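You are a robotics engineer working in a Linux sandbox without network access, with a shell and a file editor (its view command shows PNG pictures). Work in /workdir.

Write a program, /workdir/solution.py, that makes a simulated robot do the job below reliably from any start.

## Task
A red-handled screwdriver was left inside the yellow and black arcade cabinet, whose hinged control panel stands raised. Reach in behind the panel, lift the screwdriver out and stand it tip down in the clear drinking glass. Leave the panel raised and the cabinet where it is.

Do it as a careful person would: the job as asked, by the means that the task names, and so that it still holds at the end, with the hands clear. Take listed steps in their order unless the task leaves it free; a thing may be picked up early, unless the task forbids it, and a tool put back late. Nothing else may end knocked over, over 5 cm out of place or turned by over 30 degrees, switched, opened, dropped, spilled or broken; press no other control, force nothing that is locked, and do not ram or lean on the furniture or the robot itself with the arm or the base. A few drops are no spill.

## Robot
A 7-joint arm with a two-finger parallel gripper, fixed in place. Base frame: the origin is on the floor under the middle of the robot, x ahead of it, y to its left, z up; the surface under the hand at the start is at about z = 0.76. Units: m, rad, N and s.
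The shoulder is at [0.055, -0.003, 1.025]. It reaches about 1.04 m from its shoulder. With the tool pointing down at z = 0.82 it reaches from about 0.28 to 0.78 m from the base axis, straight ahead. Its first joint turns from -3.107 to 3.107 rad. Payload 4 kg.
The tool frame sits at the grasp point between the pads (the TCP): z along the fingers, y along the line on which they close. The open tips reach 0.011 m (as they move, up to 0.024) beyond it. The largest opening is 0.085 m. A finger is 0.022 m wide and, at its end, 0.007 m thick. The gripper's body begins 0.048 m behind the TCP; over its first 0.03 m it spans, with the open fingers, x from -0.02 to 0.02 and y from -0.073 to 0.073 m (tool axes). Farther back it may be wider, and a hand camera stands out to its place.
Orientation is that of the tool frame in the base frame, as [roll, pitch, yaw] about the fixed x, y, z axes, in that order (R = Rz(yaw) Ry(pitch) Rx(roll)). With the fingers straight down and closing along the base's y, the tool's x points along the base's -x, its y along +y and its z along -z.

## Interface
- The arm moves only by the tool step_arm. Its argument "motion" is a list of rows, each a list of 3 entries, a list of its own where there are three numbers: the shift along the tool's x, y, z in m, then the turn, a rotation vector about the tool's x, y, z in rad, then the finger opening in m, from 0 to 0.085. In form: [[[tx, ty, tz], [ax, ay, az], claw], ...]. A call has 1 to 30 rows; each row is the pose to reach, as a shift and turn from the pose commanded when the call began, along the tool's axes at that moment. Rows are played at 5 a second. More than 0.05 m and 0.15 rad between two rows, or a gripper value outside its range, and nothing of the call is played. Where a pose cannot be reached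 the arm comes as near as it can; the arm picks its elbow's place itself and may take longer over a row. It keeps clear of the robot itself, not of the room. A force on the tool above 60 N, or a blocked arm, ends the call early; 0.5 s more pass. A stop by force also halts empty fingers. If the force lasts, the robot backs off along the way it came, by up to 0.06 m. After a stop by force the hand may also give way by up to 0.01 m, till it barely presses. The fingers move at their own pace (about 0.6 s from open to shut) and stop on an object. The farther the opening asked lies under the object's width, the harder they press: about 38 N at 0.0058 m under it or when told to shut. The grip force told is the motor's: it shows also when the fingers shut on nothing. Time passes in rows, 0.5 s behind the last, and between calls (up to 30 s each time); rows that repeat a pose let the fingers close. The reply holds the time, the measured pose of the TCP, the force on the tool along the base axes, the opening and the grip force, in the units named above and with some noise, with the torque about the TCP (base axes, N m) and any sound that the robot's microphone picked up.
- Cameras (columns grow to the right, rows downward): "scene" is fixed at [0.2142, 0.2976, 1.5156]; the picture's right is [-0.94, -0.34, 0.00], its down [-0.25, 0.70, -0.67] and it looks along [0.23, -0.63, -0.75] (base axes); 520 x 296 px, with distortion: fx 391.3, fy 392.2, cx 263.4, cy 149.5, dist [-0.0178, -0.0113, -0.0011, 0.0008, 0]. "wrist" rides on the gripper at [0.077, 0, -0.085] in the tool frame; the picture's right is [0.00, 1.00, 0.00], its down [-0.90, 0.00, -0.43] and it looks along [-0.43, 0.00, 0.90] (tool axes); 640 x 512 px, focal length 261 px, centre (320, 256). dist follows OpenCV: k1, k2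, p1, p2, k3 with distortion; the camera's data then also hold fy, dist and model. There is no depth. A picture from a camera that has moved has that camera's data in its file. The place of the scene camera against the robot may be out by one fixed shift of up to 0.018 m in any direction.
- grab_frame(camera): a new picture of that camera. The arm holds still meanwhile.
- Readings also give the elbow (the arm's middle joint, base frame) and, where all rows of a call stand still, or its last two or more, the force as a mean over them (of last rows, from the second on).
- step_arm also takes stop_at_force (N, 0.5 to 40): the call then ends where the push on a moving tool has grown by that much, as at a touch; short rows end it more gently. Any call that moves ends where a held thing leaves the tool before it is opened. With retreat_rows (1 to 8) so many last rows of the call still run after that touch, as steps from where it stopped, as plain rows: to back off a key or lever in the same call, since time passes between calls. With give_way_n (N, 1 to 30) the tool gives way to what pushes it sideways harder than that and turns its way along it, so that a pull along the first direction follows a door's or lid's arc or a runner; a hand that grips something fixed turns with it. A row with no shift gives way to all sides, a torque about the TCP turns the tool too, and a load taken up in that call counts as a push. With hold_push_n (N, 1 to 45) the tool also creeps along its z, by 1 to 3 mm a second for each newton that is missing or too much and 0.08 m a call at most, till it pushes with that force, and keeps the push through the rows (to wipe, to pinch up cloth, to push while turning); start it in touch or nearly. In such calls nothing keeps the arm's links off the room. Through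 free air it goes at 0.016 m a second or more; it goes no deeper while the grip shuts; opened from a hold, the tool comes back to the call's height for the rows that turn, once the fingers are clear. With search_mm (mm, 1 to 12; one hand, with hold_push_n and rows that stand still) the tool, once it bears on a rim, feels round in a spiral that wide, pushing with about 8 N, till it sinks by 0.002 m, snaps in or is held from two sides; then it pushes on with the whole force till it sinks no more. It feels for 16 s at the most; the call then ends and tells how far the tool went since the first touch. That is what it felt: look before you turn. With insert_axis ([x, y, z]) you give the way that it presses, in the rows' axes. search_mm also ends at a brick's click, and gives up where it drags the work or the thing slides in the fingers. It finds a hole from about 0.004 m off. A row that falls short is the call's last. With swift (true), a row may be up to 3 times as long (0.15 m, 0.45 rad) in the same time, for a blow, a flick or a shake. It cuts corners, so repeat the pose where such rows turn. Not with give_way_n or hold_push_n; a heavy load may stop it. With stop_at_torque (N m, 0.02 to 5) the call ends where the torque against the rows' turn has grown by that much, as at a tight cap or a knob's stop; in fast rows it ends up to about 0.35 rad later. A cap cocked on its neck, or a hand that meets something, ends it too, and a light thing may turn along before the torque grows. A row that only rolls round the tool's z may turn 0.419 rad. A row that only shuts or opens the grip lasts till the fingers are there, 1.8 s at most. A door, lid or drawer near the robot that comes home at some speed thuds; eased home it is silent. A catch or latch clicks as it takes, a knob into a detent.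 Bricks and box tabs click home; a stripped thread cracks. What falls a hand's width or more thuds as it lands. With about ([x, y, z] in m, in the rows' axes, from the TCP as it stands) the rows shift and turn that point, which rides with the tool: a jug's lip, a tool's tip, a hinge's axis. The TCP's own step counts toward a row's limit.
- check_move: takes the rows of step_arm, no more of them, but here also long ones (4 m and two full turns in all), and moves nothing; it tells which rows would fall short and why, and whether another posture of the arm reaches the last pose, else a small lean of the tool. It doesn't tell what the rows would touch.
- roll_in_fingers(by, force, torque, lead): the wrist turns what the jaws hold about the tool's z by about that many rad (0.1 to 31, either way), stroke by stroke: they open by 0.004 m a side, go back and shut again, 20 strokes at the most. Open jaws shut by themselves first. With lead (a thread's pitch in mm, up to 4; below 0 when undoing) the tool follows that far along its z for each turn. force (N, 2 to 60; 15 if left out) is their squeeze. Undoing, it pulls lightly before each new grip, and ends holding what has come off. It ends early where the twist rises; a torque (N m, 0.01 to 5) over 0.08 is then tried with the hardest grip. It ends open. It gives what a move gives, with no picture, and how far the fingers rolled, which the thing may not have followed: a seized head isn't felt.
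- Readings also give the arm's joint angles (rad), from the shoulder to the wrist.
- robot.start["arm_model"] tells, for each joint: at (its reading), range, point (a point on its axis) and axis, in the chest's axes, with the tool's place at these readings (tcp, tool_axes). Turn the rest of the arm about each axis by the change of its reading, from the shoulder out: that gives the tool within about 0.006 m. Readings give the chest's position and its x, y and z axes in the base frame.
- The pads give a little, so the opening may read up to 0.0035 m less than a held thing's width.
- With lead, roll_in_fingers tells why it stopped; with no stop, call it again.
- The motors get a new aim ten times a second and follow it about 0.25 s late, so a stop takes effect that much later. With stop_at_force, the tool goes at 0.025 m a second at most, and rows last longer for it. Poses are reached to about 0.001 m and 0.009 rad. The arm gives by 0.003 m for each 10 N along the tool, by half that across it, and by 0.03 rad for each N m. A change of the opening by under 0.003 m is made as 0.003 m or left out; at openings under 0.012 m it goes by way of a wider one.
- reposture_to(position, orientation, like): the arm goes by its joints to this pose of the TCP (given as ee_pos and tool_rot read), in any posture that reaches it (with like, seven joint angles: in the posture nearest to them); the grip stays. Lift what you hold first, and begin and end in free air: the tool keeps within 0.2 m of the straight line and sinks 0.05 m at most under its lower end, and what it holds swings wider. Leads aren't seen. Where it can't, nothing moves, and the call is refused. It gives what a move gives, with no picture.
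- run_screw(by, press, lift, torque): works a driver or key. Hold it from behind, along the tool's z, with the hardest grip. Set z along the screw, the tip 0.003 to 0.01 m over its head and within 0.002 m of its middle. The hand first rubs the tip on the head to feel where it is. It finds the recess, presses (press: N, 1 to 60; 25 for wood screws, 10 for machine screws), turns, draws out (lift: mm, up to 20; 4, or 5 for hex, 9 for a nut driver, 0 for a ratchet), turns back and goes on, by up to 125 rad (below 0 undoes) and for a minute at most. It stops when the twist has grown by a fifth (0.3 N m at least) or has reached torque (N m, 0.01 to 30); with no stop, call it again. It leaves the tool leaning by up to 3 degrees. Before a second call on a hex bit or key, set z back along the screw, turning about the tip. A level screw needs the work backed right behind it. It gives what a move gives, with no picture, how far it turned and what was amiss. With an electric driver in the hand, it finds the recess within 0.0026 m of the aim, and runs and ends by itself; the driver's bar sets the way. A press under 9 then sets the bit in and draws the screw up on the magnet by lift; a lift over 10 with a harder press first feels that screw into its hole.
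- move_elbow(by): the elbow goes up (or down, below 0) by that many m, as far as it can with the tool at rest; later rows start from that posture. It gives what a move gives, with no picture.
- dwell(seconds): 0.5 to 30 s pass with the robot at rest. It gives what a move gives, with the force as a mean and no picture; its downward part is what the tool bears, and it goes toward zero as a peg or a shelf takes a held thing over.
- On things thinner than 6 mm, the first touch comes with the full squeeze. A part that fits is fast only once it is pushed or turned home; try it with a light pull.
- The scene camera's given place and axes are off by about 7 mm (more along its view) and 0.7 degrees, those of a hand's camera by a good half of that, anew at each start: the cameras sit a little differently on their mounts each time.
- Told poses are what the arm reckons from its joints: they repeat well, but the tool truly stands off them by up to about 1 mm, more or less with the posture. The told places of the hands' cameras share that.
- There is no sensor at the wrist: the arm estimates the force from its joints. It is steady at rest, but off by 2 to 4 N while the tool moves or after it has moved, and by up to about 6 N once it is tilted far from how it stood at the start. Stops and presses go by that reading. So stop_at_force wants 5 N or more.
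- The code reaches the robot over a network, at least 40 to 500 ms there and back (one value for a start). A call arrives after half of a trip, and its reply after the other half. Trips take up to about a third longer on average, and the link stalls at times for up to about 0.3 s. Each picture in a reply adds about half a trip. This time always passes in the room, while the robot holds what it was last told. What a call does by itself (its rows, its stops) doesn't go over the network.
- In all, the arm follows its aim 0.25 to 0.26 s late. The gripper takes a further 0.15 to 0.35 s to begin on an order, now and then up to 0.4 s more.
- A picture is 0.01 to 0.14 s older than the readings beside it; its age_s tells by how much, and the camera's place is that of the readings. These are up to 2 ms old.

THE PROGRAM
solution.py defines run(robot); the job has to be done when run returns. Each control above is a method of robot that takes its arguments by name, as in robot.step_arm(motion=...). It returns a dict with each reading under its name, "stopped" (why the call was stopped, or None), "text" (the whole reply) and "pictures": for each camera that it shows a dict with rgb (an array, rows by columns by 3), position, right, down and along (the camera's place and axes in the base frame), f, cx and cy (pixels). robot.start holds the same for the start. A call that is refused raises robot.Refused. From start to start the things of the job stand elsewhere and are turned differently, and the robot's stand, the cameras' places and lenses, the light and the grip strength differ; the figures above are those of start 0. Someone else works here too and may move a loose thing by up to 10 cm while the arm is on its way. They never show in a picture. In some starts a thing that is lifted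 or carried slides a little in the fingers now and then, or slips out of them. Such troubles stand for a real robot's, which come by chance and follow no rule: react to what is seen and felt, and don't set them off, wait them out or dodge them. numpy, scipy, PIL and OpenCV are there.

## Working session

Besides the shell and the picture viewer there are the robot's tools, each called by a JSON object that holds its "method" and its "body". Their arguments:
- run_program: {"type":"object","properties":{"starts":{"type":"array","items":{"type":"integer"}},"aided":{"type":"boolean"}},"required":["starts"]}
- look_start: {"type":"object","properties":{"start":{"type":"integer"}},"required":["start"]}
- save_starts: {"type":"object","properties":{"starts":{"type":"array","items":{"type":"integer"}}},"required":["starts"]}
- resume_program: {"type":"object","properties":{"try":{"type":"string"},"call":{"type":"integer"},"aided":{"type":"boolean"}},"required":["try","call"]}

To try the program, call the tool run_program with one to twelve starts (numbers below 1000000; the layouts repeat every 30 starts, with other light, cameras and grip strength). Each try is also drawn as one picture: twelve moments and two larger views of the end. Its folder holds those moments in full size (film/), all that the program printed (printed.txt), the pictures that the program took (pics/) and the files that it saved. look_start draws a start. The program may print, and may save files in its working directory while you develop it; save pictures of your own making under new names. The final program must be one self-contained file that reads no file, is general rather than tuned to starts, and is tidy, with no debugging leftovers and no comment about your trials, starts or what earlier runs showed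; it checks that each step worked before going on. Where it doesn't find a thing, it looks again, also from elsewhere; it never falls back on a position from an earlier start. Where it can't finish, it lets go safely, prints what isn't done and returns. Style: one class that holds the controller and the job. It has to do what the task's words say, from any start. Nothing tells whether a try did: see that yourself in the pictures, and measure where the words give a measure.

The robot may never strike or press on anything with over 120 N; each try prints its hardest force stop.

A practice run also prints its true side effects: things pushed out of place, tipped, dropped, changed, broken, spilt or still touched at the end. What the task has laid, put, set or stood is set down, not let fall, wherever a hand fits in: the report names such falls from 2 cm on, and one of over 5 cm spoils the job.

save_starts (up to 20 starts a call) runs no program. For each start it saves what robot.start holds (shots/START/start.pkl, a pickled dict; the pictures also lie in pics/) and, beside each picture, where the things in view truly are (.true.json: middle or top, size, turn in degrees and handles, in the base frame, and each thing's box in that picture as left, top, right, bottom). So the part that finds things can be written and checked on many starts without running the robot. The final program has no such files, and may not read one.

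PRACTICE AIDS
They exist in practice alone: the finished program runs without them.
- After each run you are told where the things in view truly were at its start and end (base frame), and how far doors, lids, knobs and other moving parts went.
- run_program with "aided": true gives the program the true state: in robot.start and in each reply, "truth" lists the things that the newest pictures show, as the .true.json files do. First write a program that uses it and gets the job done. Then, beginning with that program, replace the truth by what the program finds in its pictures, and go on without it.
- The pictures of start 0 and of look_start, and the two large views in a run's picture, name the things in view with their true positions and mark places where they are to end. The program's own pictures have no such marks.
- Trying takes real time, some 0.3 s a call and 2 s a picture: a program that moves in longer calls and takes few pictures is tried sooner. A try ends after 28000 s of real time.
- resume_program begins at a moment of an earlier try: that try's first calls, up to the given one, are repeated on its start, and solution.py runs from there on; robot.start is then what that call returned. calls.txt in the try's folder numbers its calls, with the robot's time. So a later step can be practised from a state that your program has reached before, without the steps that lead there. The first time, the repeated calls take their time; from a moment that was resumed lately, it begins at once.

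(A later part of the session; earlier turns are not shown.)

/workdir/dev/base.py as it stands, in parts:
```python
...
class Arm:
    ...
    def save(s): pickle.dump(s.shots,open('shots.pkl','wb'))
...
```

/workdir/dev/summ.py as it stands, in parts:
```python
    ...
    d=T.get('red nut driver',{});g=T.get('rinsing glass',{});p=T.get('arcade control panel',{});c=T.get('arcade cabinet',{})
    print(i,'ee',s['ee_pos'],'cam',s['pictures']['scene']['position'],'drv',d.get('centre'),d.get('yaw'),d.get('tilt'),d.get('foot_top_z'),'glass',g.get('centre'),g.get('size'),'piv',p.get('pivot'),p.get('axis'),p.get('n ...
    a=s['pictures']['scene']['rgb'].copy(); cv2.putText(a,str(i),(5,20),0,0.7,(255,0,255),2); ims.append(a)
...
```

```bash
cd /workdir; ls runs/005_start0 runs/005_start0/*/; grep -a "^shot\|dict" runs/005_start0/printed.txt; cat runs/005_start0/calls.txt | head -8 | cut -c1-300; cat > dev/mont.py <<'E'
import sys,pickle,cv2,numpy as np
def mont(ims,cols,out,sc=1,lab=None):
    h=max(a.shape[0] for a in ims); w=max(a.shape[1] for a in ims)
    rows=-(-len(ims)//cols); m=np.zeros((rows*h,cols*w,3),np.uint8)
    for i,a in enumerate(ims):
        y,x=i//cols*h,i%cols*w; m[y:y+a.shape[0],x:x+a.shape[1]]=a
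        if lab is not None: cv2.putText(m,str(lab[i]),(x+4,y+18),0,0.6,(255,0,255),2)
    if sc!=1: m=cv2.resize(m,None,fx=sc,fy=sc,interpolation=cv2.INTER_CUBIC if sc>1 else cv2.INTER_AREA)
    cv2.imwrite(out,m[...,::-1])
def pic(s): return list(s['pictures'].values())[0]
def gam(a,g=0.6): return (255*(a/255.)**g).astype(np.uint8)
if __name__=='__main__':
    S=pickle.load(open(sys.argv[1]+'/shots.pkl','rb')); idx=[int(k) for k in sys.argv[3].split(',')]
    mont([gam(pic(S[i])['rgb'],0.7) for i in idx],int(sys.argv[2]),'dev/m.png',float(sys.argv[4]) if len(sys.argv)>4 else 1,idx)
E
python3 dev/mont.py runs/005_start0 3 2,4,6,7,9,10,11,12,13
```

```text
runs/005_start0:
calls.txt
film
film.png
pics
printed.txt
shots.pkl
solution.py

runs/005_start0/film/:
00_0s.png
01_5s.png
02_5s.png
03_8s.png
04_11s.png
05_14s.png
06_14s.png
07_19s.png
08_25s.png
09_26s.png
10_26s.png
11_28s.png

runs/005_start0/pics/:
000_scene.json
000_scene.png
000_wrist.json
000_wrist.png
003_wrist.json
003_wrist.png
004_wrist.json
004_wrist.png
005_scene.json
005_scene.png
007_wrist.json
007_wrist.png
008_scene.json
008_scene.png
010_wrist.json
010_wrist.png
011_scene.json
011_scene.png
013_wrist.json
013_wrist.png
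015_wrist.json
015_wrist.png
016_scene.json
016_scene.png
018_wrist.json
018_wrist.png
021_wrist.json
021_wrist.png
023_wrist.json
023_wrist.png
026_wrist.json
026_wrist.png
028_wrist.json
028_wrist.png
029_scene.json
029_scene.png
031_wrist.json
031_wrist.png
dict_keys(['stopped', 'text', 't', 'ee_pos', 'tool_rot', 'ft_force', 'moment', 'opening', 'grasp_force', 'joint angles', 'elbow', 'chest position', 'chest axes', 'truth', 'pictures', 'arm_model'])
dict_keys(['stopped', 'text', 't', 'ee_pos', 'tool_rot', 'ft_force', 'moment', 'opening', 'grasp_force', 'joint angles', 'elbow', "joints allow a turn about the tool's z of", 'chest position', 'chest axes', 'truth', 'pictures']) dict_keys([])
dict_keys(['stopped', 'text', 'taken', 'truth', 'pictures'])
shot 0 wrist 4.7 [0.35, -0.1997, 1.1001] [-0.798, 0.101, -0.216, 1.58, 0.024, 1.461, -0.988] [0.0849, -0.033, 1.4441] [0.7, -2.7, 0.4]
shot 1 scene 4.7 [0.35, -0.1997, 1.1001] [-0.798, 0.101, -0.216, 1.58, 0.024, 1.461, -0.988] [0.0849, -0.033, 1.4441] [0.7, -2.7, 0.4]
shot 2 wrist 8.2 [0.3496, -0.1999, 1.0993] [-0.942, 0.11, -0.382, 1.58, 0.045, 1.457, 0.557] [0.0811, -0.0391, 1.4428] [0.5, -1.7, 0.7]
shot 3 scene 8.2 [0.3496, -0.1999, 1.0993] [-0.942, 0.11, -0.382, 1.58, 0.045, 1.457, 0.557] [0.0811, -0.0391, 1.4428] [0.5, -1.7, 0.7]
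shot 4 wrist 10.6 [0.4183, -0.3578, 1.1003] [-1.555, 0.538, -0.559, 1.337, -0.52, 1.377, 1.698] [0.0569, -0.2131, 1.388] [-0.4, -0.3, 0.9]
shot 5 scene 10.6 [0.4183, -0.3578, 1.1003] [-1.555, 0.538, -0.559, 1.337, -0.52, 1.377, 1.698] [0.0569, -0.2131, 1.388] [-0.4, -0.3, 0.9]
shot 6 wrist 12.1 [0.5048, -0.3078, 1.08] [-1.241, 0.508, -0.508, 1.319, -0.37, 1.236, 1.433] [0.1201, -0.193, 1.3938] [-0.8, -1.1, 1.5]
shot 7 wrist 13.4 [0.5561, -0.2768, 1.0496] [-0.925, 0.555, -0.405, 1.21, -0.136, 1.246, 1.15] [0.1871, -0.1789, 1.384] [-1.6, -1.7, 0.5]
shot 8 scene 13.4 [0.5561, -0.2768, 1.0496] [-0.925, 0.555, -0.405, 1.21, -0.136, 1.246, 1.15] [0.1871, -0.1789, 1.384] [-1.6, -1.7, 0.5]
shot 9 wrist 16.3 [0.6101, -0.3708, 1.0495] [-0.789, 1.114, -0.337, 0.075, -0.113, 1.965, 1.082] [0.321, -0.2709, 1.213] [-0.2, -0.6, 1.0]
shot 10 wrist 19.4 [0.5059, -0.1914, 1.0497] [-0.916, 0.218, -0.436, 1.714, -0.168, 0.871, 1.152] [0.1091, -0.074, 1.4358] [-0.4, -3.4, -0.2]
shot 11 wrist 22.4 [0.4552, -0.1048, 1.05] [-1.011, -0.094, -0.867, 2.082, 0.312, 0.6, -0.667] [0.0301, 0.0341, 1.4429] [1.3, -0.6, 2.1]
shot 12 wrist 24.8 [0.4752, -0.0592, 1.0202] [-1.754, -0.517, -1.773, 2.112, 0.543, 0.543, -1.679] [0.0861, 0.2121, 1.388] [-0.5, 0.4, 1.0]
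shot 13 wrist 26.1 [0.4499, -0.0157, 1.0005] [-1.559, -1.035, -1.744, 2.203, 0.506, 0.496, -2.011] [0.043, 0.365, 1.2341] [1.4, 0.5, 3.1]
shot 14 scene 26.1 [0.4499, -0.0157, 1.0005] [-1.559, -1.035, -1.744, 2.203, 0.506, 0.496, -2.011] [0.043, 0.365, 1.2341] [1.4, 0.5, 3.1]
shot 15 wrist 28.1 [0.3979, -0.0459, 1.0004] [-1.396, -1.073, -1.492, 2.527, 0.527, 0.096, -2.325] [-0.0161, 0.365, 1.2201] [-0.1, 0.7, 1.0]
1 1.7 s step_arm
2 4.7 s step_arm
3 4.8 s grab_frame
4 5.0 s grab_frame
5 5.2 s grab_frame
6 8.2 s step_arm
7 8.3 s grab_frame
8 8.5 s grab_frame
```

View /workdir/dev/m.png

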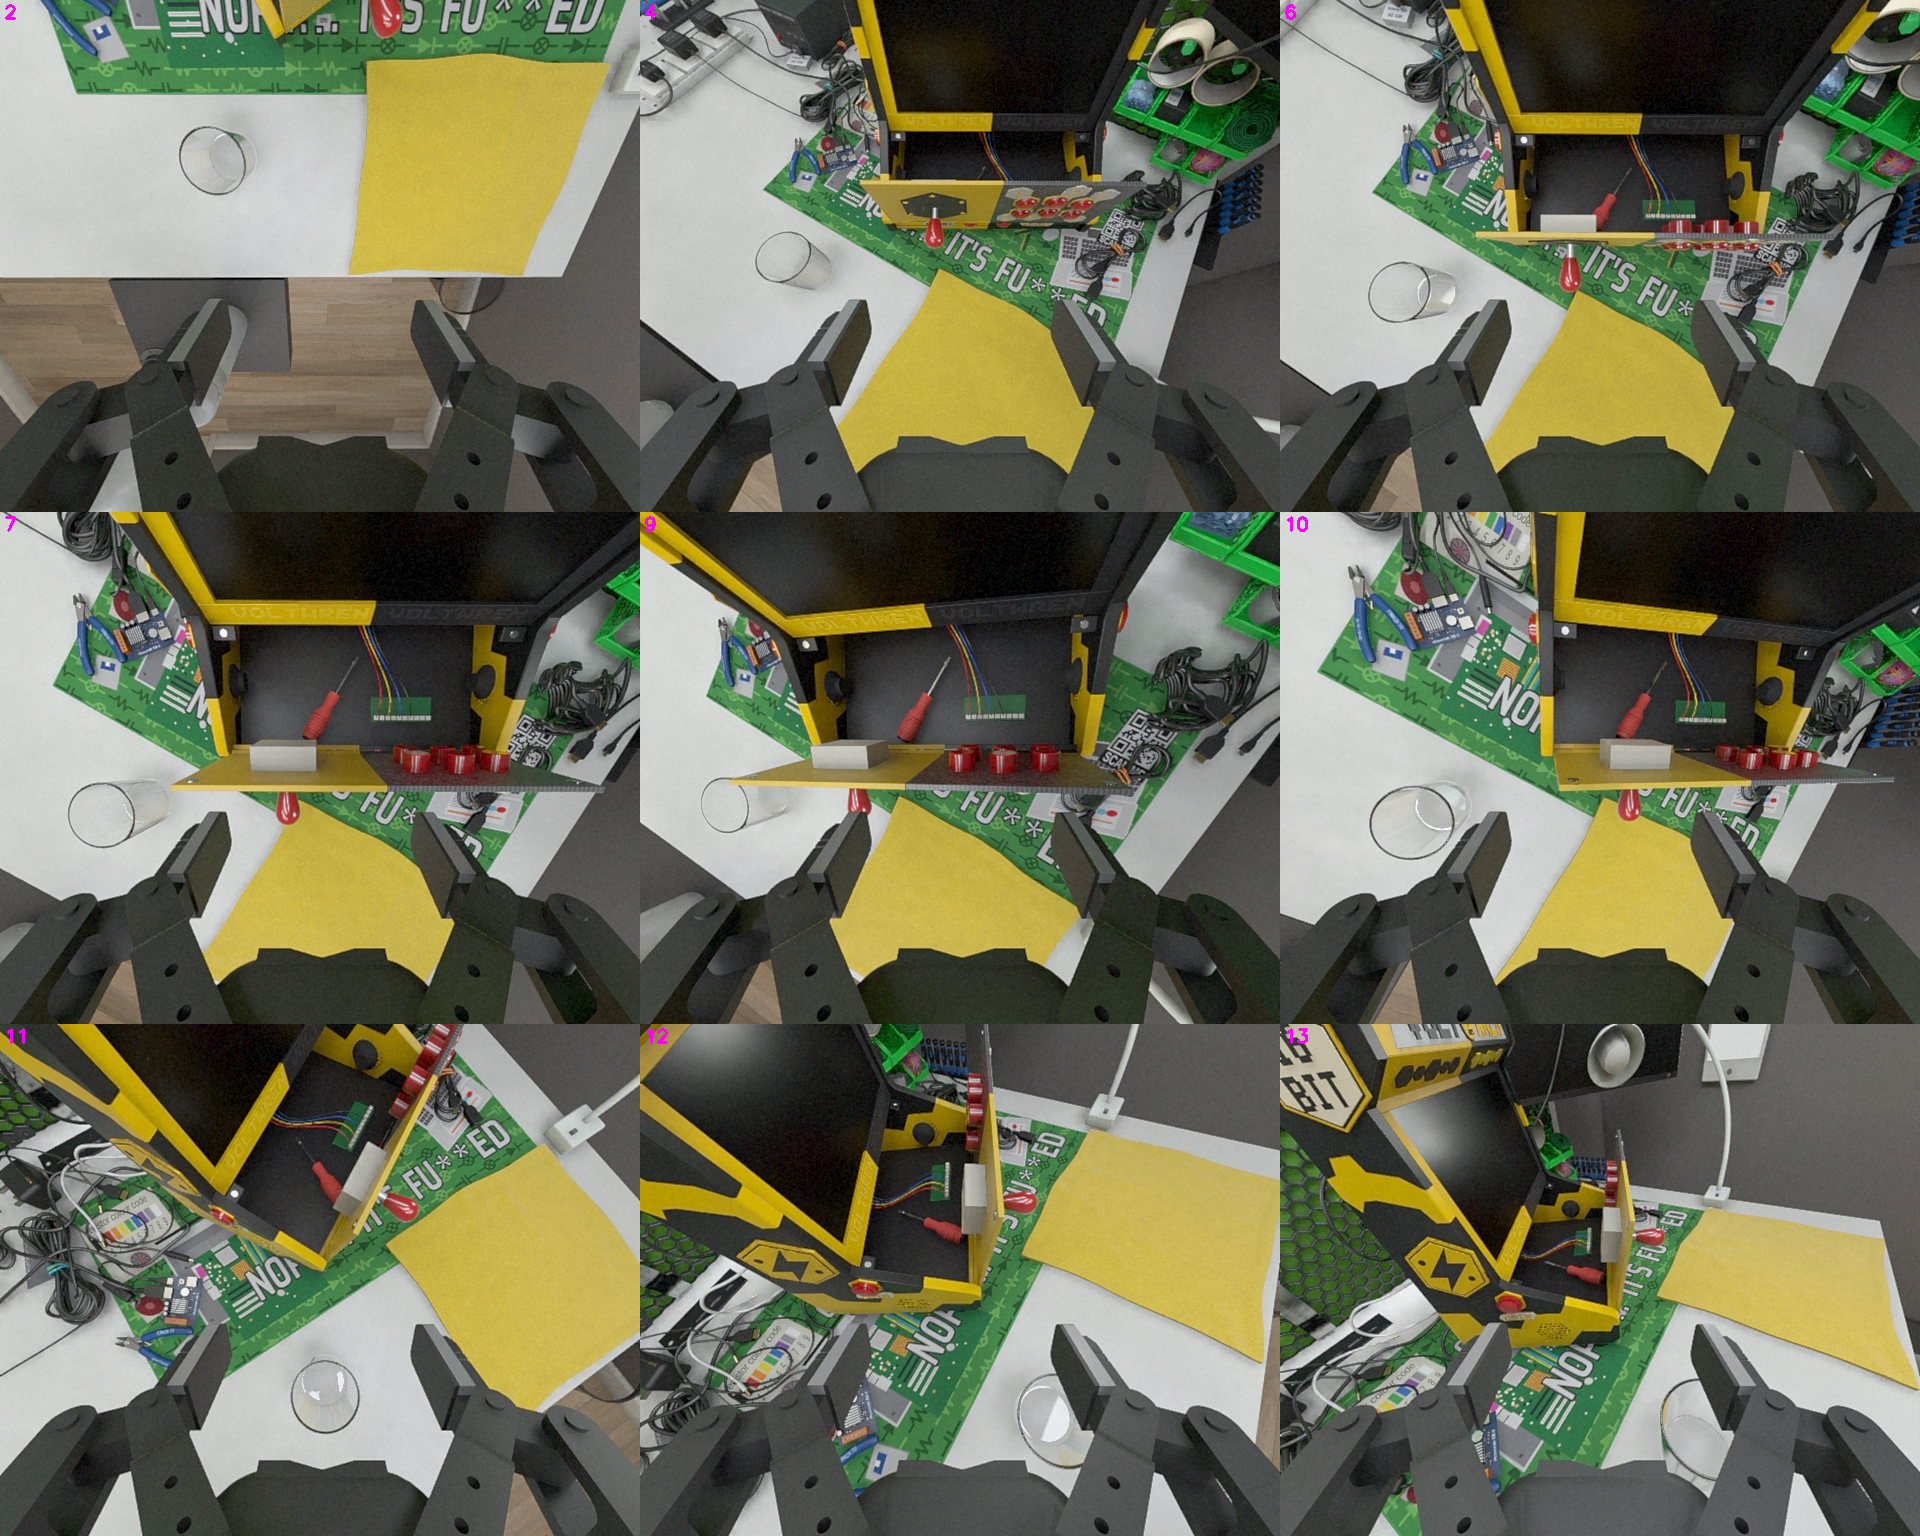

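View /workdir/runs/005_start0/film.png

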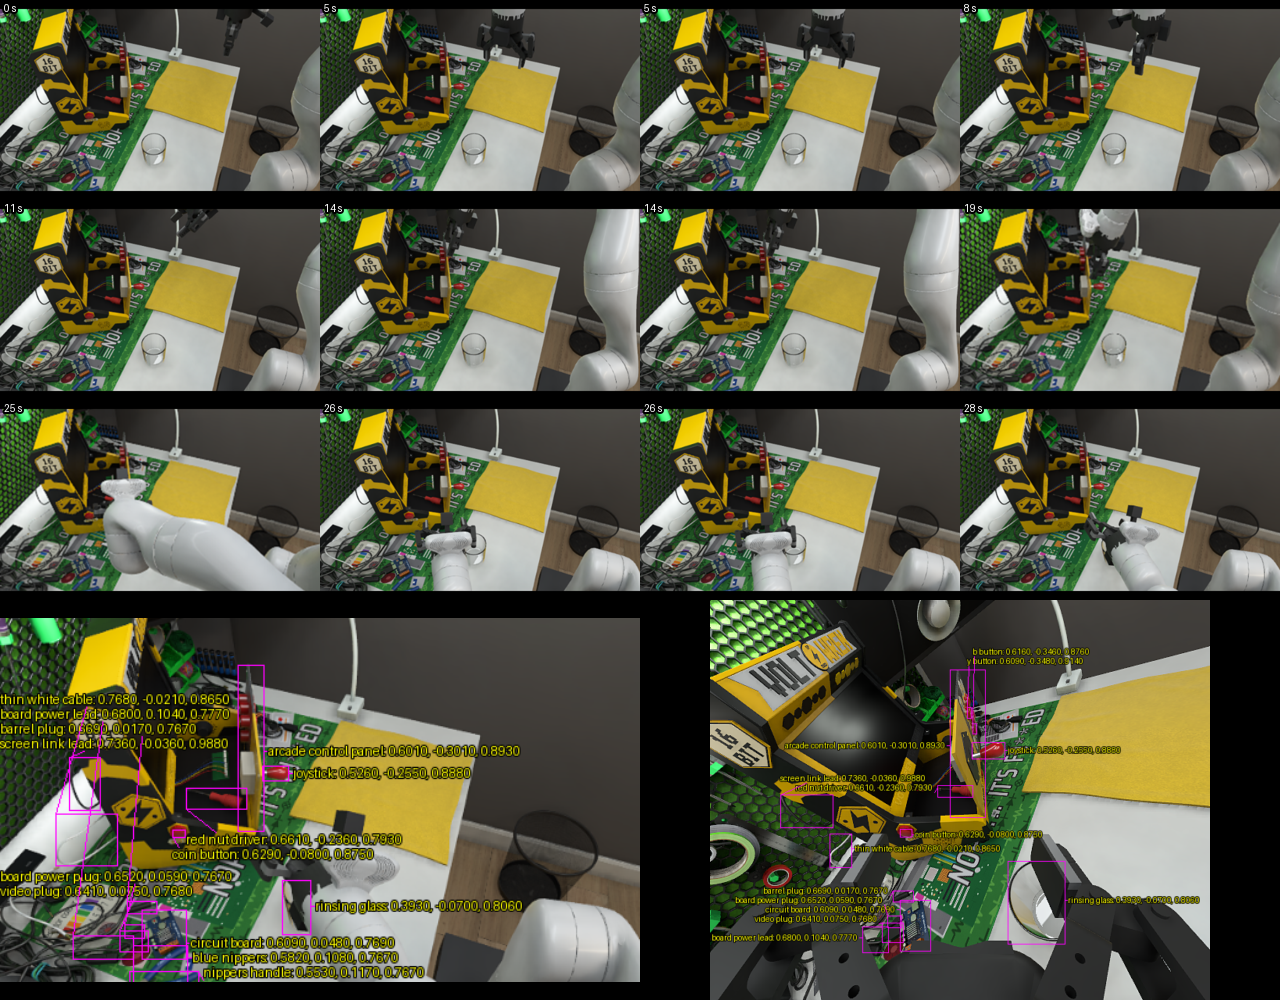

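```bash
cd /workdir; python3 - <<'E'
import pickle,numpy as np
from scipy.spatial.transform import Rotation as Rot
np.set_printoptions(precision=4,suppress=True,linewidth=200)
for i in range(30):
    s=pickle.load(open(f'shots/{i}/start.pkl','rb')); w=s['pictures']['wrist']; c=s['pictures']['scene']
    R=Rot.from_euler('xyz',s['tool_rot']).as_matrix()
    print(i,R.T@(w['position']-s['ee_pos']),R.T@w['along'],{k:w[k] for k in w if k in('f','cx','cy','fy','dist','model')},'| f',c['f'],c.get('dist'),c.get('model'),s['tool_rot'],s['joint angles'],s['chest position'])
E
```

```text
0 [ 0.078   0.0005 -0.0852] [-0.4293  0.0002  0.9032] {'f': 261.4, 'cx': 320.0, 'cy': 256.0} | f 391.3 [-0.0178 -0.0113 -0.0011  0.0008  0.    ] radial [3.141, 0.0, 3.142] [-1.077, 0.209, 0.007, 1.524, -0.002, 1.408, -2.058] [0.0001, 0.0, 1.0248]
1 [ 0.0762  0.0012 -0.0853] [-0.4302 -0.001   0.9027] {'f': 261.4, 'cx': 320.0, 'cy': 256.0} | f 391.3 [-0.0178 -0.0113 -0.0011  0.0008  0.    ] radial [3.142, 0.0, 3.142] [0.093, 0.213, 0.361, 1.489, -0.077, 1.454, -2.871] [0.0001, 0.0, 1.0249]
2 [ 0.0786  0.0002 -0.0851] [-0.4295  0.0012  0.9031] {'f': 261.4, 'cx': 320.0, 'cy': 256.0} | f 391.3 [-0.0178 -0.0113 -0.0011  0.0008  0.    ] radial [3.14, 0.0, 3.14] [-1.337, 0.112, 0.007, 1.602, -0.002, 1.429, -1.798] [-0.0, 0.0, 1.0249]
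3 [ 0.0766  0.001  -0.0851] [-0.4301 -0.0003  0.9028] {'f': 261.4, 'cx': 320.0, 'cy': 256.0} | f 391.3 [-0.0178 -0.0113 -0.0011  0.0008  0.    ] radial [-3.142, 0.0, 3.141] [-1.002, 0.178, 0.035, 1.569, -0.007, 1.395, -2.105] [-0.0001, 0.0001, 1.0248]
4 [ 0.0756 -0.0001 -0.085 ] [-0.4302 -0.      0.9028] {'f': 261.4, 'cx': 320.0, 'cy': 256.0} | f 391.3 [-0.0178 -0.0113 -0.0011  0.0008  0.    ] radial [3.142, 0.0, 3.142] [-0.147, 0.599, -0.827, 1.412, 0.443, 1.321, 2.44] [0.0, 0.0, 1.0248]
5 [ 0.0781  0.0006 -0.0853] [-0.4308 -0.0015  0.9024] {'f': 261.4, 'cx': 320.0, 'cy': 256.0} | f 391.3 [-0.0178 -0.0113 -0.0011  0.0008  0.    ] radial [-3.14, 0.0, -3.142] [-0.382, 0.62, -0.956, 1.379, 0.504, 1.396, 2.573] [-0.0, 0.0002, 1.0248]
6 [ 0.0778 -0.0009 -0.0851] [-0.4315  0.0007  0.9021] {'f': 261.4, 'cx': 320.0, 'cy': 256.0} | f 391.3 [-0.0178 -0.0113 -0.0011  0.0008  0.    ] radial [3.142, 0.0, -3.141] [-0.796, 0.318, 0.026, 1.417, -0.009, 1.407, -2.32] [-0.0001, -0.0, 1.0247]
7 [ 0.0781  0.0007 -0.0853] [-0.4317 -0.0011  0.902 ] {'f': 261.4, 'cx': 320.0, 'cy': 256.0} | f 391.3 [-0.0178 -0.0113 -0.0011  0.0008  0.    ] radial [-3.142, -0.002, -3.14] [-0.792, 0.738, -1.482, 1.566, 0.737, 1.517, 2.435] [-0.0001, 0.0001, 1.0249]
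8 [ 0.0769 -0.0012 -0.0853] [-0.4301 -0.0011  0.9027] {'f': 261.4, 'cx': 320.0, 'cy': 256.0} | f 391.3 [-0.0178 -0.0113 -0.0011  0.0008  0.    ] radial [3.141, 0.0, 3.14] [-0.941, 0.283, 0.009, 1.538, -0.002, 1.319, -2.192] [-0.0, 0.0, 1.0247]
9 [ 0.0758  0.0009 -0.0825] [-0.4305  0.0001  0.9026] {'f': 261.4, 'cx': 320.0, 'cy': 256.0} | f 337.5 [-0.0178 -0.0113 -0.0011  0.0008  0.    ] radial [3.141, 0.0, -3.141] [-0.105, 0.412, 0.66, 1.356, -0.25, 1.456, -2.389] [-0.0, -0.0001, 1.0247]
10 [ 0.078  -0.0002 -0.0851] [-0.4294  0.0004  0.903 ] {'f': 261.4, 'cx': 320.0, 'cy': 256.0} | f 375.4 [-0.0178 -0.0113 -0.0011  0.0008  0.    ] radial [3.14, -0.002, 3.141] [-0.524, 0.428, -1.141, 1.527, 0.389, 1.438, 2.505] [0.0001, 0.0001, 1.0247]
11 [ 0.0778  0.0003 -0.0852] [-0.4295 -0.0003  0.9031] {'f': 261.4, 'cx': 320.0, 'cy': 256.0} | f 391.3 [-0.0178 -0.0113 -0.0011  0.0008  0.    ] radial [-3.14, 0.0, 3.14] [-1.393, 0.337, 0.016, 1.464, -0.005, 1.339, -1.735] [-0.0001, -0.0, 1.0247]
12 [ 0.0769  0.0011 -0.0857] [-0.4295  0.0009  0.9031] {'f': 261.4, 'cx': 320.0, 'cy': 256.0} | f 363.0 [-0.0178 -0.0113 -0.0011  0.0008  0.    ] radial [-3.141, 0.002, 3.14] [-0.047, 0.236, 0.443, 1.564, -0.103, 1.365, -2.641] [0.0, -0.0001, 1.0249]
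13 [ 0.0755 -0.0001 -0.0851] [-0.4313 -0.0019  0.9022] {'f': 261.4, 'cx': 320.0, 'cy': 256.0} | f 391.3 [-0.0178 -0.0113 -0.0011  0.0008  0.    ] radial [3.141, 0.0, 3.142] [-1.005, 0.269, 0.003, 1.405, -0.002, 1.466, -2.135] [-0.0, 0.0, 1.0247]
14 [ 0.0759 -0.0008 -0.0854] [-0.4317 -0.0022  0.902 ] {'f': 261.4, 'cx': 320.0, 'cy': 256.0} | f 380.7 [-0.0178 -0.0113 -0.0011  0.0008  0.    ] radial [3.141, 0.0, -3.141] [-0.897, 0.29, 0.358, 1.4, -0.101, 1.47, -1.89] [0.0001, -0.0001, 1.0247]
15 [ 0.0772  0.0015 -0.0853] [-0.4306 -0.0006  0.9025] {'f': 261.4, 'cx': 320.0, 'cy': 256.0} | f 391.3 [-0.0178 -0.0113 -0.0011  0.0008  0.    ] radial [3.141, 0.0, -3.141] [0.243, 0.508, 0.726, 1.426, -0.339, 1.335, -2.641] [0.0001, -0.0001, 1.0248]
16 [ 0.078   0.0005 -0.0851] [-0.4303 -0.      0.9027] {'f': 261.4, 'cx': 320.0, 'cy': 256.0} | f 391.3 [-0.0178 -0.0113 -0.0011  0.0008  0.    ] radial [-3.141, 0.0, 3.142] [-0.417, 0.639, -0.946, 1.429, 0.52, 1.337, 2.588] [0.0001, 0.0, 1.0249]
17 [ 0.0761 -0.0008 -0.0851] [-0.4296 -0.0001  0.903 ] {'f': 261.4, 'cx': 320.0, 'cy': 256.0} | f 391.3 [-0.0178 -0.0113 -0.0011  0.0008  0.    ] radial [3.141, 0.0, 3.141] [-1.45, 0.126, 0.007, 1.571, 0.0, 1.445, -1.684] [-0.0001, -0.0001, 1.0247]
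18 [ 0.0777  0.0011 -0.0855] [-0.4301  0.0009  0.9028] {'f': 261.4, 'cx': 320.0, 'cy': 256.0} | f 391.3 [-0.0178 -0.0113 -0.0011  0.0008  0.    ] radial [3.141, 0.002, 3.14] [-0.042, 0.25, 0.51, 1.459, -0.122, 1.463, -2.59] [0.0001, -0.0, 1.0249]
19 [ 0.0768 -0.0015 -0.0852] [-0.4294 -0.001   0.9031] {'f': 261.4, 'cx': 320.0, 'cy': 256.0} | f 391.3 [-0.0178 -0.0113 -0.0011  0.0008  0.    ] radial [3.14, -0.002, -3.142] [-1.03, 0.426, 0.038, 1.428, -0.016, 1.29, -2.072] [-0.0, -0.0, 1.0249]
20 [ 0.076  -0.0009 -0.0852] [-0.4306 -0.0022  0.9025] {'f': 261.4, 'cx': 320.0, 'cy': 256.0} | f 391.3 [-0.0178 -0.0113 -0.0011  0.0008  0.    ] radial [-3.142, 0.002, 3.141] [-0.946, 0.257, 0.01, 1.45, -0.003, 1.433, -2.185] [0.0, -0.0, 1.0246]
21 [ 0.0774 -0.0013 -0.0853] [-0.4295  0.0002  0.903 ] {'f': 261.4, 'cx': 320.0, 'cy': 256.0} | f 391.3 [-0.0178 -0.0113 -0.0011  0.0008  0.    ] radial [-3.14, 0.0, 3.142] [-0.251, 0.483, 0.508, 1.375, -0.234, 1.342, -2.377] [0.0002, 0.0002, 1.0247]
22 [ 0.0784  0.0004 -0.0856] [-0.4297  0.0003  0.9029] {'f': 261.4, 'cx': 320.0, 'cy': 256.0} | f 391.3 [-0.0178 -0.0113 -0.0011  0.0008  0.    ] radial [-3.141, 0.0, 3.141] [0.372, 0.461, -0.311, 1.234, 0.138, 1.466, 2.477] [0.0001, 0.0001, 1.0249]
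23 [ 0.0771  0.0013 -0.0853] [-0.4293  0.0014  0.9032] {'f': 261.4, 'cx': 320.0, 'cy': 256.0} | f 391.3 [-0.0178 -0.0113 -0.0011  0.0008  0.    ] radial [-3.141, 0.0, -3.141] [0.209, 0.297, 0.627, 1.56, -0.176, 1.344, -2.705] [0.0, -0.0001, 1.0247]
24 [ 0.078   0.0005 -0.0853] [-0.4302 -0.0001  0.9027] {'f': 261.4, 'cx': 320.0, 'cy': 256.0} | f 391.3 [-0.0178 -0.0113 -0.0011  0.0008  0.    ] radial [-3.14, 0.0, -3.14] [-0.04, 0.227, 0.452, 1.525, -0.098, 1.412, -2.642] [-0.0001, 0.0001, 1.0249]
25 [ 0.0754  0.0008 -0.0854] [-0.4309 -0.0016  0.9024] {'f': 261.4, 'cx': 320.0, 'cy': 256.0} | f 343.4 [-0.0178 -0.0113 -0.0011  0.0008  0.    ] radial [-3.142, -0.001, -3.142] [1.3, 0.408, -1.152, 1.45, 0.372, 1.52, 0.703] [-0.0001, 0.0002, 1.0248]
26 [ 0.0773 -0.0009 -0.0853] [-0.4305 -0.0006  0.9026] {'f': 261.4, 'cx': 320.0, 'cy': 256.0} | f 391.3 [-0.0178 -0.0113 -0.0011  0.0008  0.    ] radial [-3.142, 0.0, 3.142] [-0.283, 0.241, 0.436, 1.806, -0.112, 1.119, -2.384] [0.0, -0.0001, 1.0248]
27 [ 0.0758 -0.0006 -0.0856] [-0.4295 -0.0007  0.9031] {'f': 261.4, 'cx': 320.0, 'cy': 256.0} | f 391.3 [-0.0178 -0.0113 -0.0011  0.0008  0.    ] radial [3.14, 0.0, -3.139] [0.178, 0.311, -0.536, 1.414, 0.157, 1.459, 2.433] [0.0001, -0.0002, 1.0249]
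28 [ 0.0782  0.0008 -0.0852] [-0.4309 -0.0006  0.9023] {'f': 261.4, 'cx': 320.0, 'cy': 256.0} | f 391.3 [-0.0178 -0.0113 -0.0011  0.0008  0.    ] radial [3.14, 0.0, 3.14] [-0.422, 0.269, 0.316, 1.665, -0.089, 1.222, -2.386] [-0.0, -0.0, 1.0248]
29 [ 0.077  -0.0012 -0.0852] [-0.4311 -0.0008  0.9023] {'f': 261.4, 'cx': 320.0, 'cy': 256.0} | f 391.3 [-0.0178 -0.0113 -0.0011  0.0008  0.    ] radial [-3.14, 0.0, -3.141] [-1.072, 0.326, 0.0, 1.614, 0.0, 1.199, -2.07] [-0.0001, 0.0, 1.0247]
```

```bash
cd /workdir; cat > dev/ba.py <<'E'
import pickle,sys,cv2,numpy as np,itertools
from scipy.spatial.transform import Rotation as Rot
from scipy.optimize import least_squares
np.set_printoptions(precision=4,suppress=True,linewidth=200)
def pic(s): return list(s['pictures'].values())[0]
def cam(p,x=None):
    R=np.column_stack([p['right'],p['down'],p['along']]); u,_,v=np.linalg.svd(R); R=u@v; c=np.array(p['position'])
    if x is not None: c=c+R@x[:3]; R=R@Rot.from_rotvec(x[3:6]).as_matrix()
    return c,R
def rays(p,uv,x=None):
    c,R=cam(p,x); uv=np.atleast_2d(uv).astype(float); o=x[6] if x is not None and len(x)>6 else 0
    d=np.column_stack([(uv[:,0]-p['cx']+o)/p['f'],(uv[:,1]-p['cy']+o)/p['f'],np.ones(len(uv))])@R.T
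    return c,d/np.linalg.norm(d,axis=1)[:,None]
def proj(p,P,x=None):
    c,R=cam(p,x); q=(np.atleast_2d(P)-c)@R
    return q[:,:2]/q[:,2:]*p['f']+[p['cx'],p['cy']]
def calib(ps):
    sift=cv2.SIFT_create(3000,contrastThreshold=0.02); F=[]
    for p in ps:
        g=cv2.cvtColor(p['rgb'],cv2.COLOR_RGB2GRAY); m=np.zeros_like(g); m[:295]=255
        k,d=sift.detectAndCompute(g,m); F.append((np.array([a.pt for a in k]),d))
    M=[]
    for i,j in itertools.combinations(range(len(ps)),2):
        mm=[a for a,b in cv2.BFMatcher().knnMatch(F[i][1],F[j][1],k=2) if a.distance<0.7*b.distance]
        if len(mm)>8: M.append((i,j,F[i][0][[a.queryIdx for a in mm]],F[j][0][[a.trainIdx for a in mm]]))
    def res(x):
        r=[]
        for i,j,a,b in M:
            c1,d1=rays(ps[i],a,x);c2,d2=rays(ps[j],b,x); t=c2-c1; t/=np.linalg.norm(t)
            n1=np.cross(t,d1);n2=np.cross(t,d2)
            r.append((n1*d2).sum(1)/np.sqrt((n1**2).sum(1)+(n2**2).sum(1))*260)
        return np.concatenate(r)
    x=np.zeros(6)
    for sc in (3,1,0.4): x=least_squares(res,x,loss='cauchy',f_scale=sc,x_scale=0.01).x
    print('matches',len(res(x)),'med',np.median(abs(res(np.zeros(6)))),np.median(abs(res(x))),'x',x)
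    return x
def tri(obs,x):
    A=np.zeros((3,3));b=np.zeros(3)
    for p,uv in obs:
        c,d=rays(p,uv,x); Q=np.eye(3)-np.outer(d[0],d[0]); A+=Q;b+=Q@c
    P=np.linalg.solve(A,b)
    return P,max(np.linalg.norm(proj(p,P,x)[0]-uv) for p,uv in obs)
if __name__=='__main__':
    S=pickle.load(open(sys.argv[1]+'/shots.pkl','rb'))
    x=calib([pic(s) for s in S if 'wrist' in s['pictures']]); np.save(sys.argv[1]+'/cal.npy',x)
E
python3 dev/ba.py runs/005_start0
cat > dev/crop.py <<'E'
import sys,pickle,cv2,numpy as np
from mont import *
def crop(img,x0,y0,x1,y1,sc,g=0.6):
    a=cv2.resize(gam(img[y0:y1,x0:x1],g),None,fx=sc,fy=sc,interpolation=cv2.INTER_CUBIC)
    for x in range(-(-x0//20)*20,x1,20):
        X=int((x-x0+.5)*sc); cv2.line(a,(X,0),(X,8),(0,255,255),1); cv2.putText(a,str(x),(X-12,20),0,0.35,(0,255,255),1)
        for y in range(-(-y0//20)*20,y1,20): cv2.circle(a,(X,int((y-y0+.5)*sc)),1,(0,255,255),-1)
    for y in range(-(-y0//20)*20,y1,20):
        Y=int((y-y0+.5)*sc); cv2.putText(a,str(y),(0,Y+4),0,0.35,(0,255,255),1)
    return a
if __name__=='__main__':
    S=pickle.load(open(sys.argv[1]+'/shots.pkl','rb')); sc=float(sys.argv[3]); ims=[];lab=[]
    for a in sys.argv[4:]:
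        i,x0,y0,x1,y1=map(int,a.split(',')); ims.append(crop(pic(S[i])['rgb'],x0,y0,x1,y1,sc)); lab.append(i)
    mont(ims,int(sys.argv[2]),'dev/m.png',1,lab)
E
python3 dev/crop.py runs/005_start0 1 3 7,100,0,640,320 10,100,0,640,320
```

```text
matches 3653 med 0.44840483569809864 0.2764223344338526 x [-0.0012  0.0005 -0.0027 -0.0009  0.0022 -0.0014]
```

View /workdir/dev/m.png

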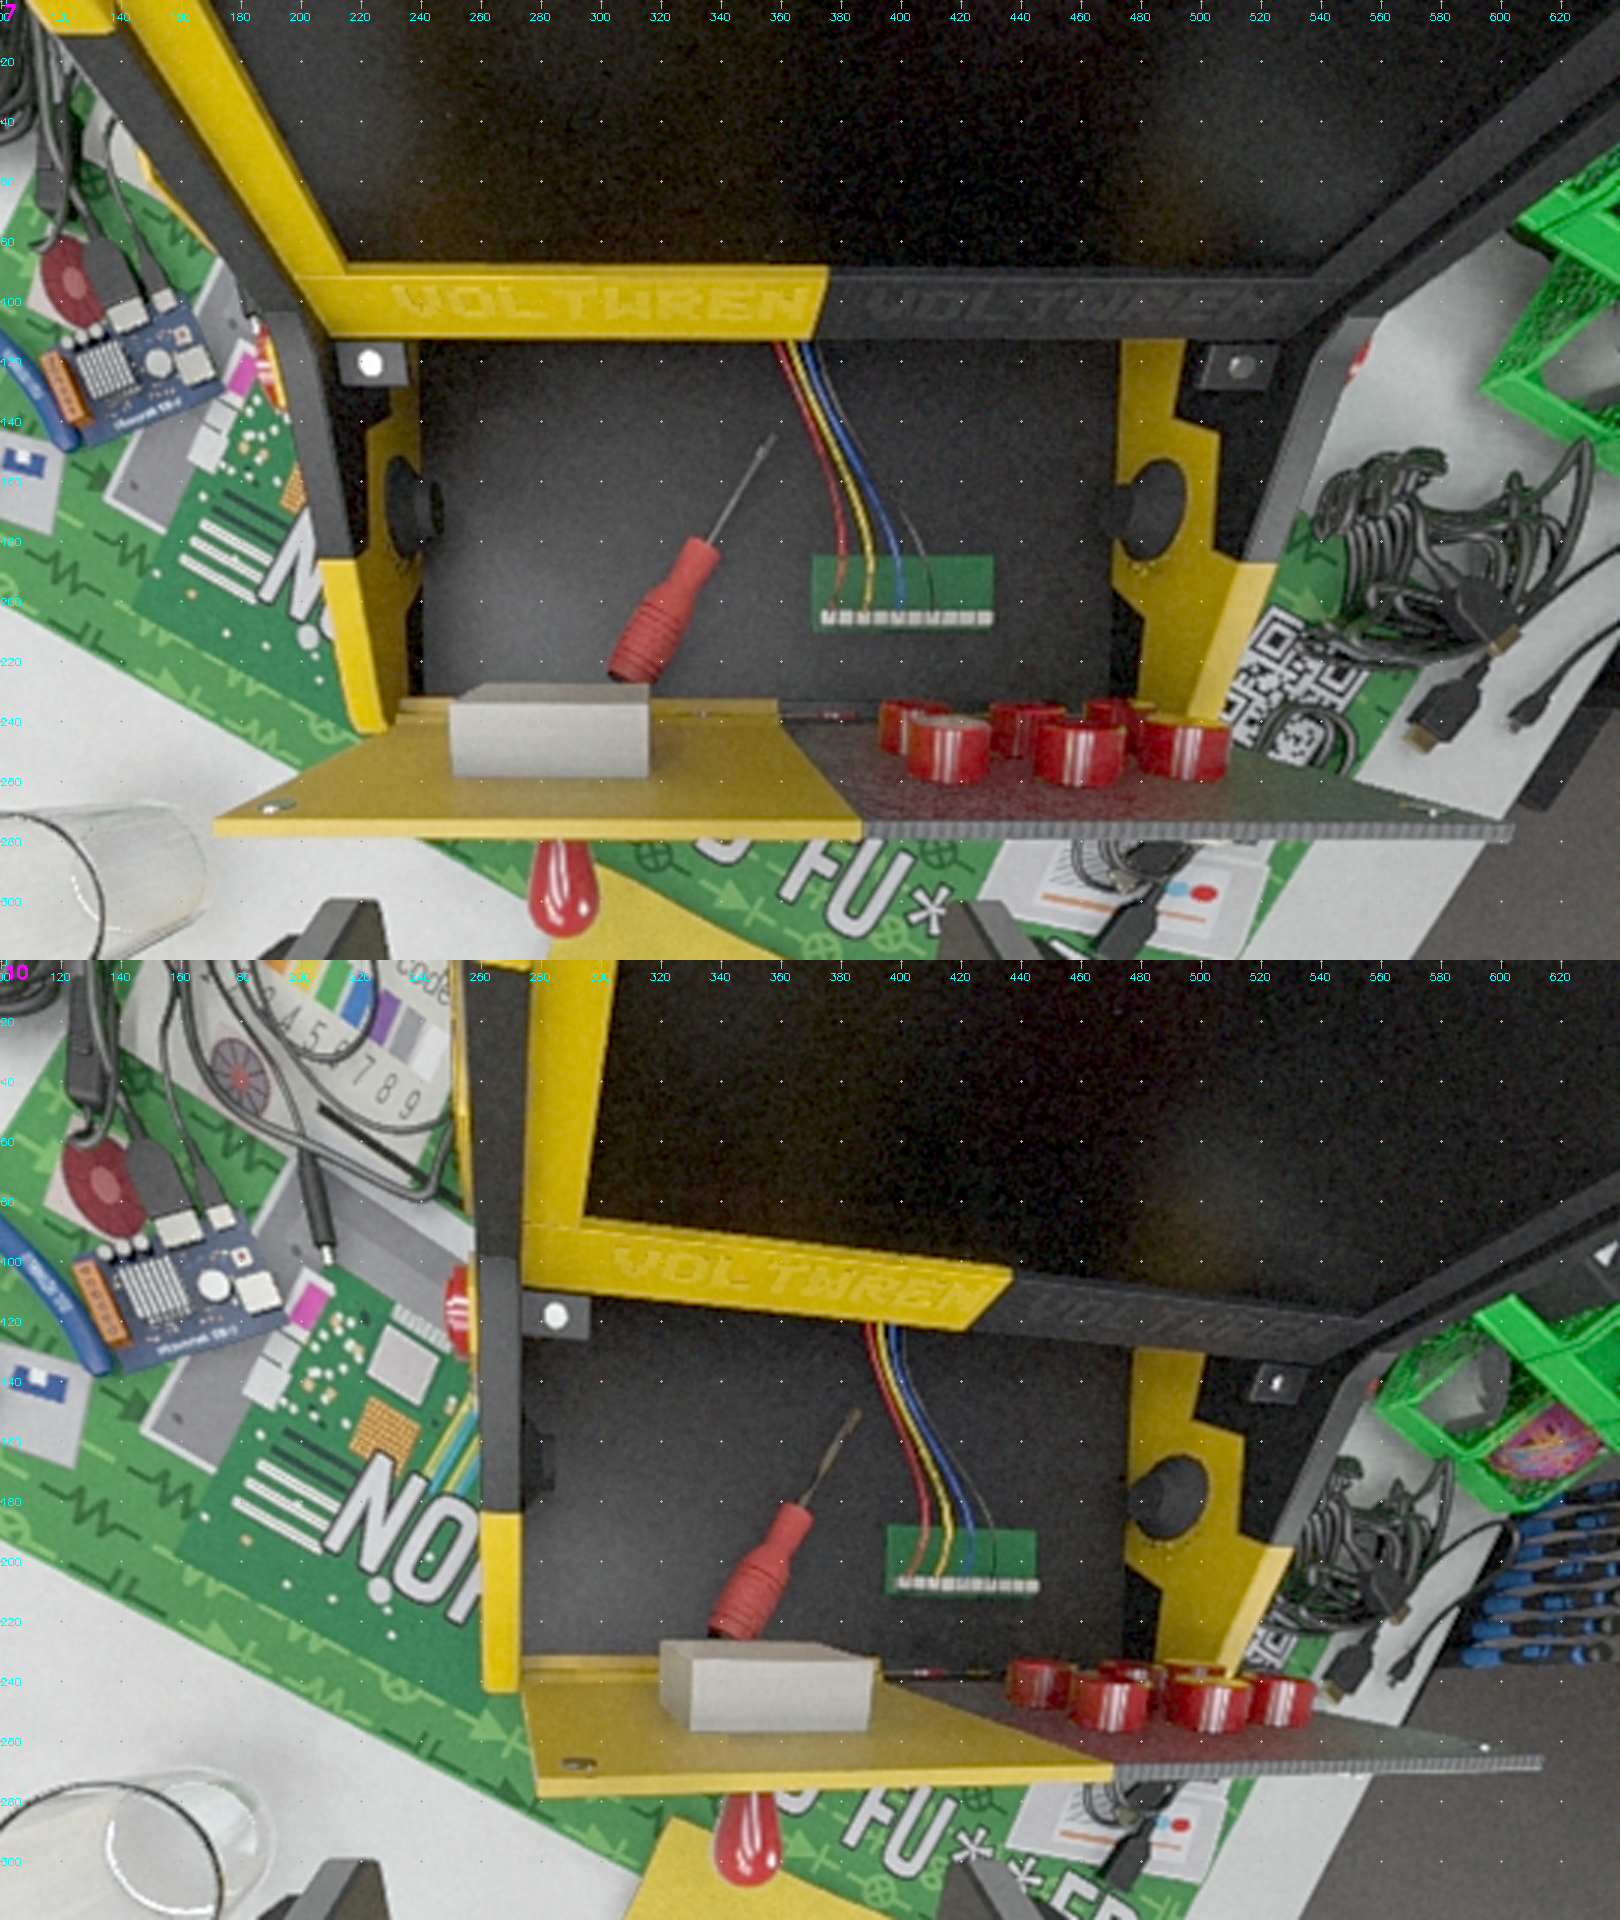

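```bash
cd /workdir; python3 dev/crop.py runs/005_start0 2 2.2 12,0,0,420,330 13,0,0,420,330 15,0,0,420,330 9,80,0,500,330
```

```text
(no output)
```

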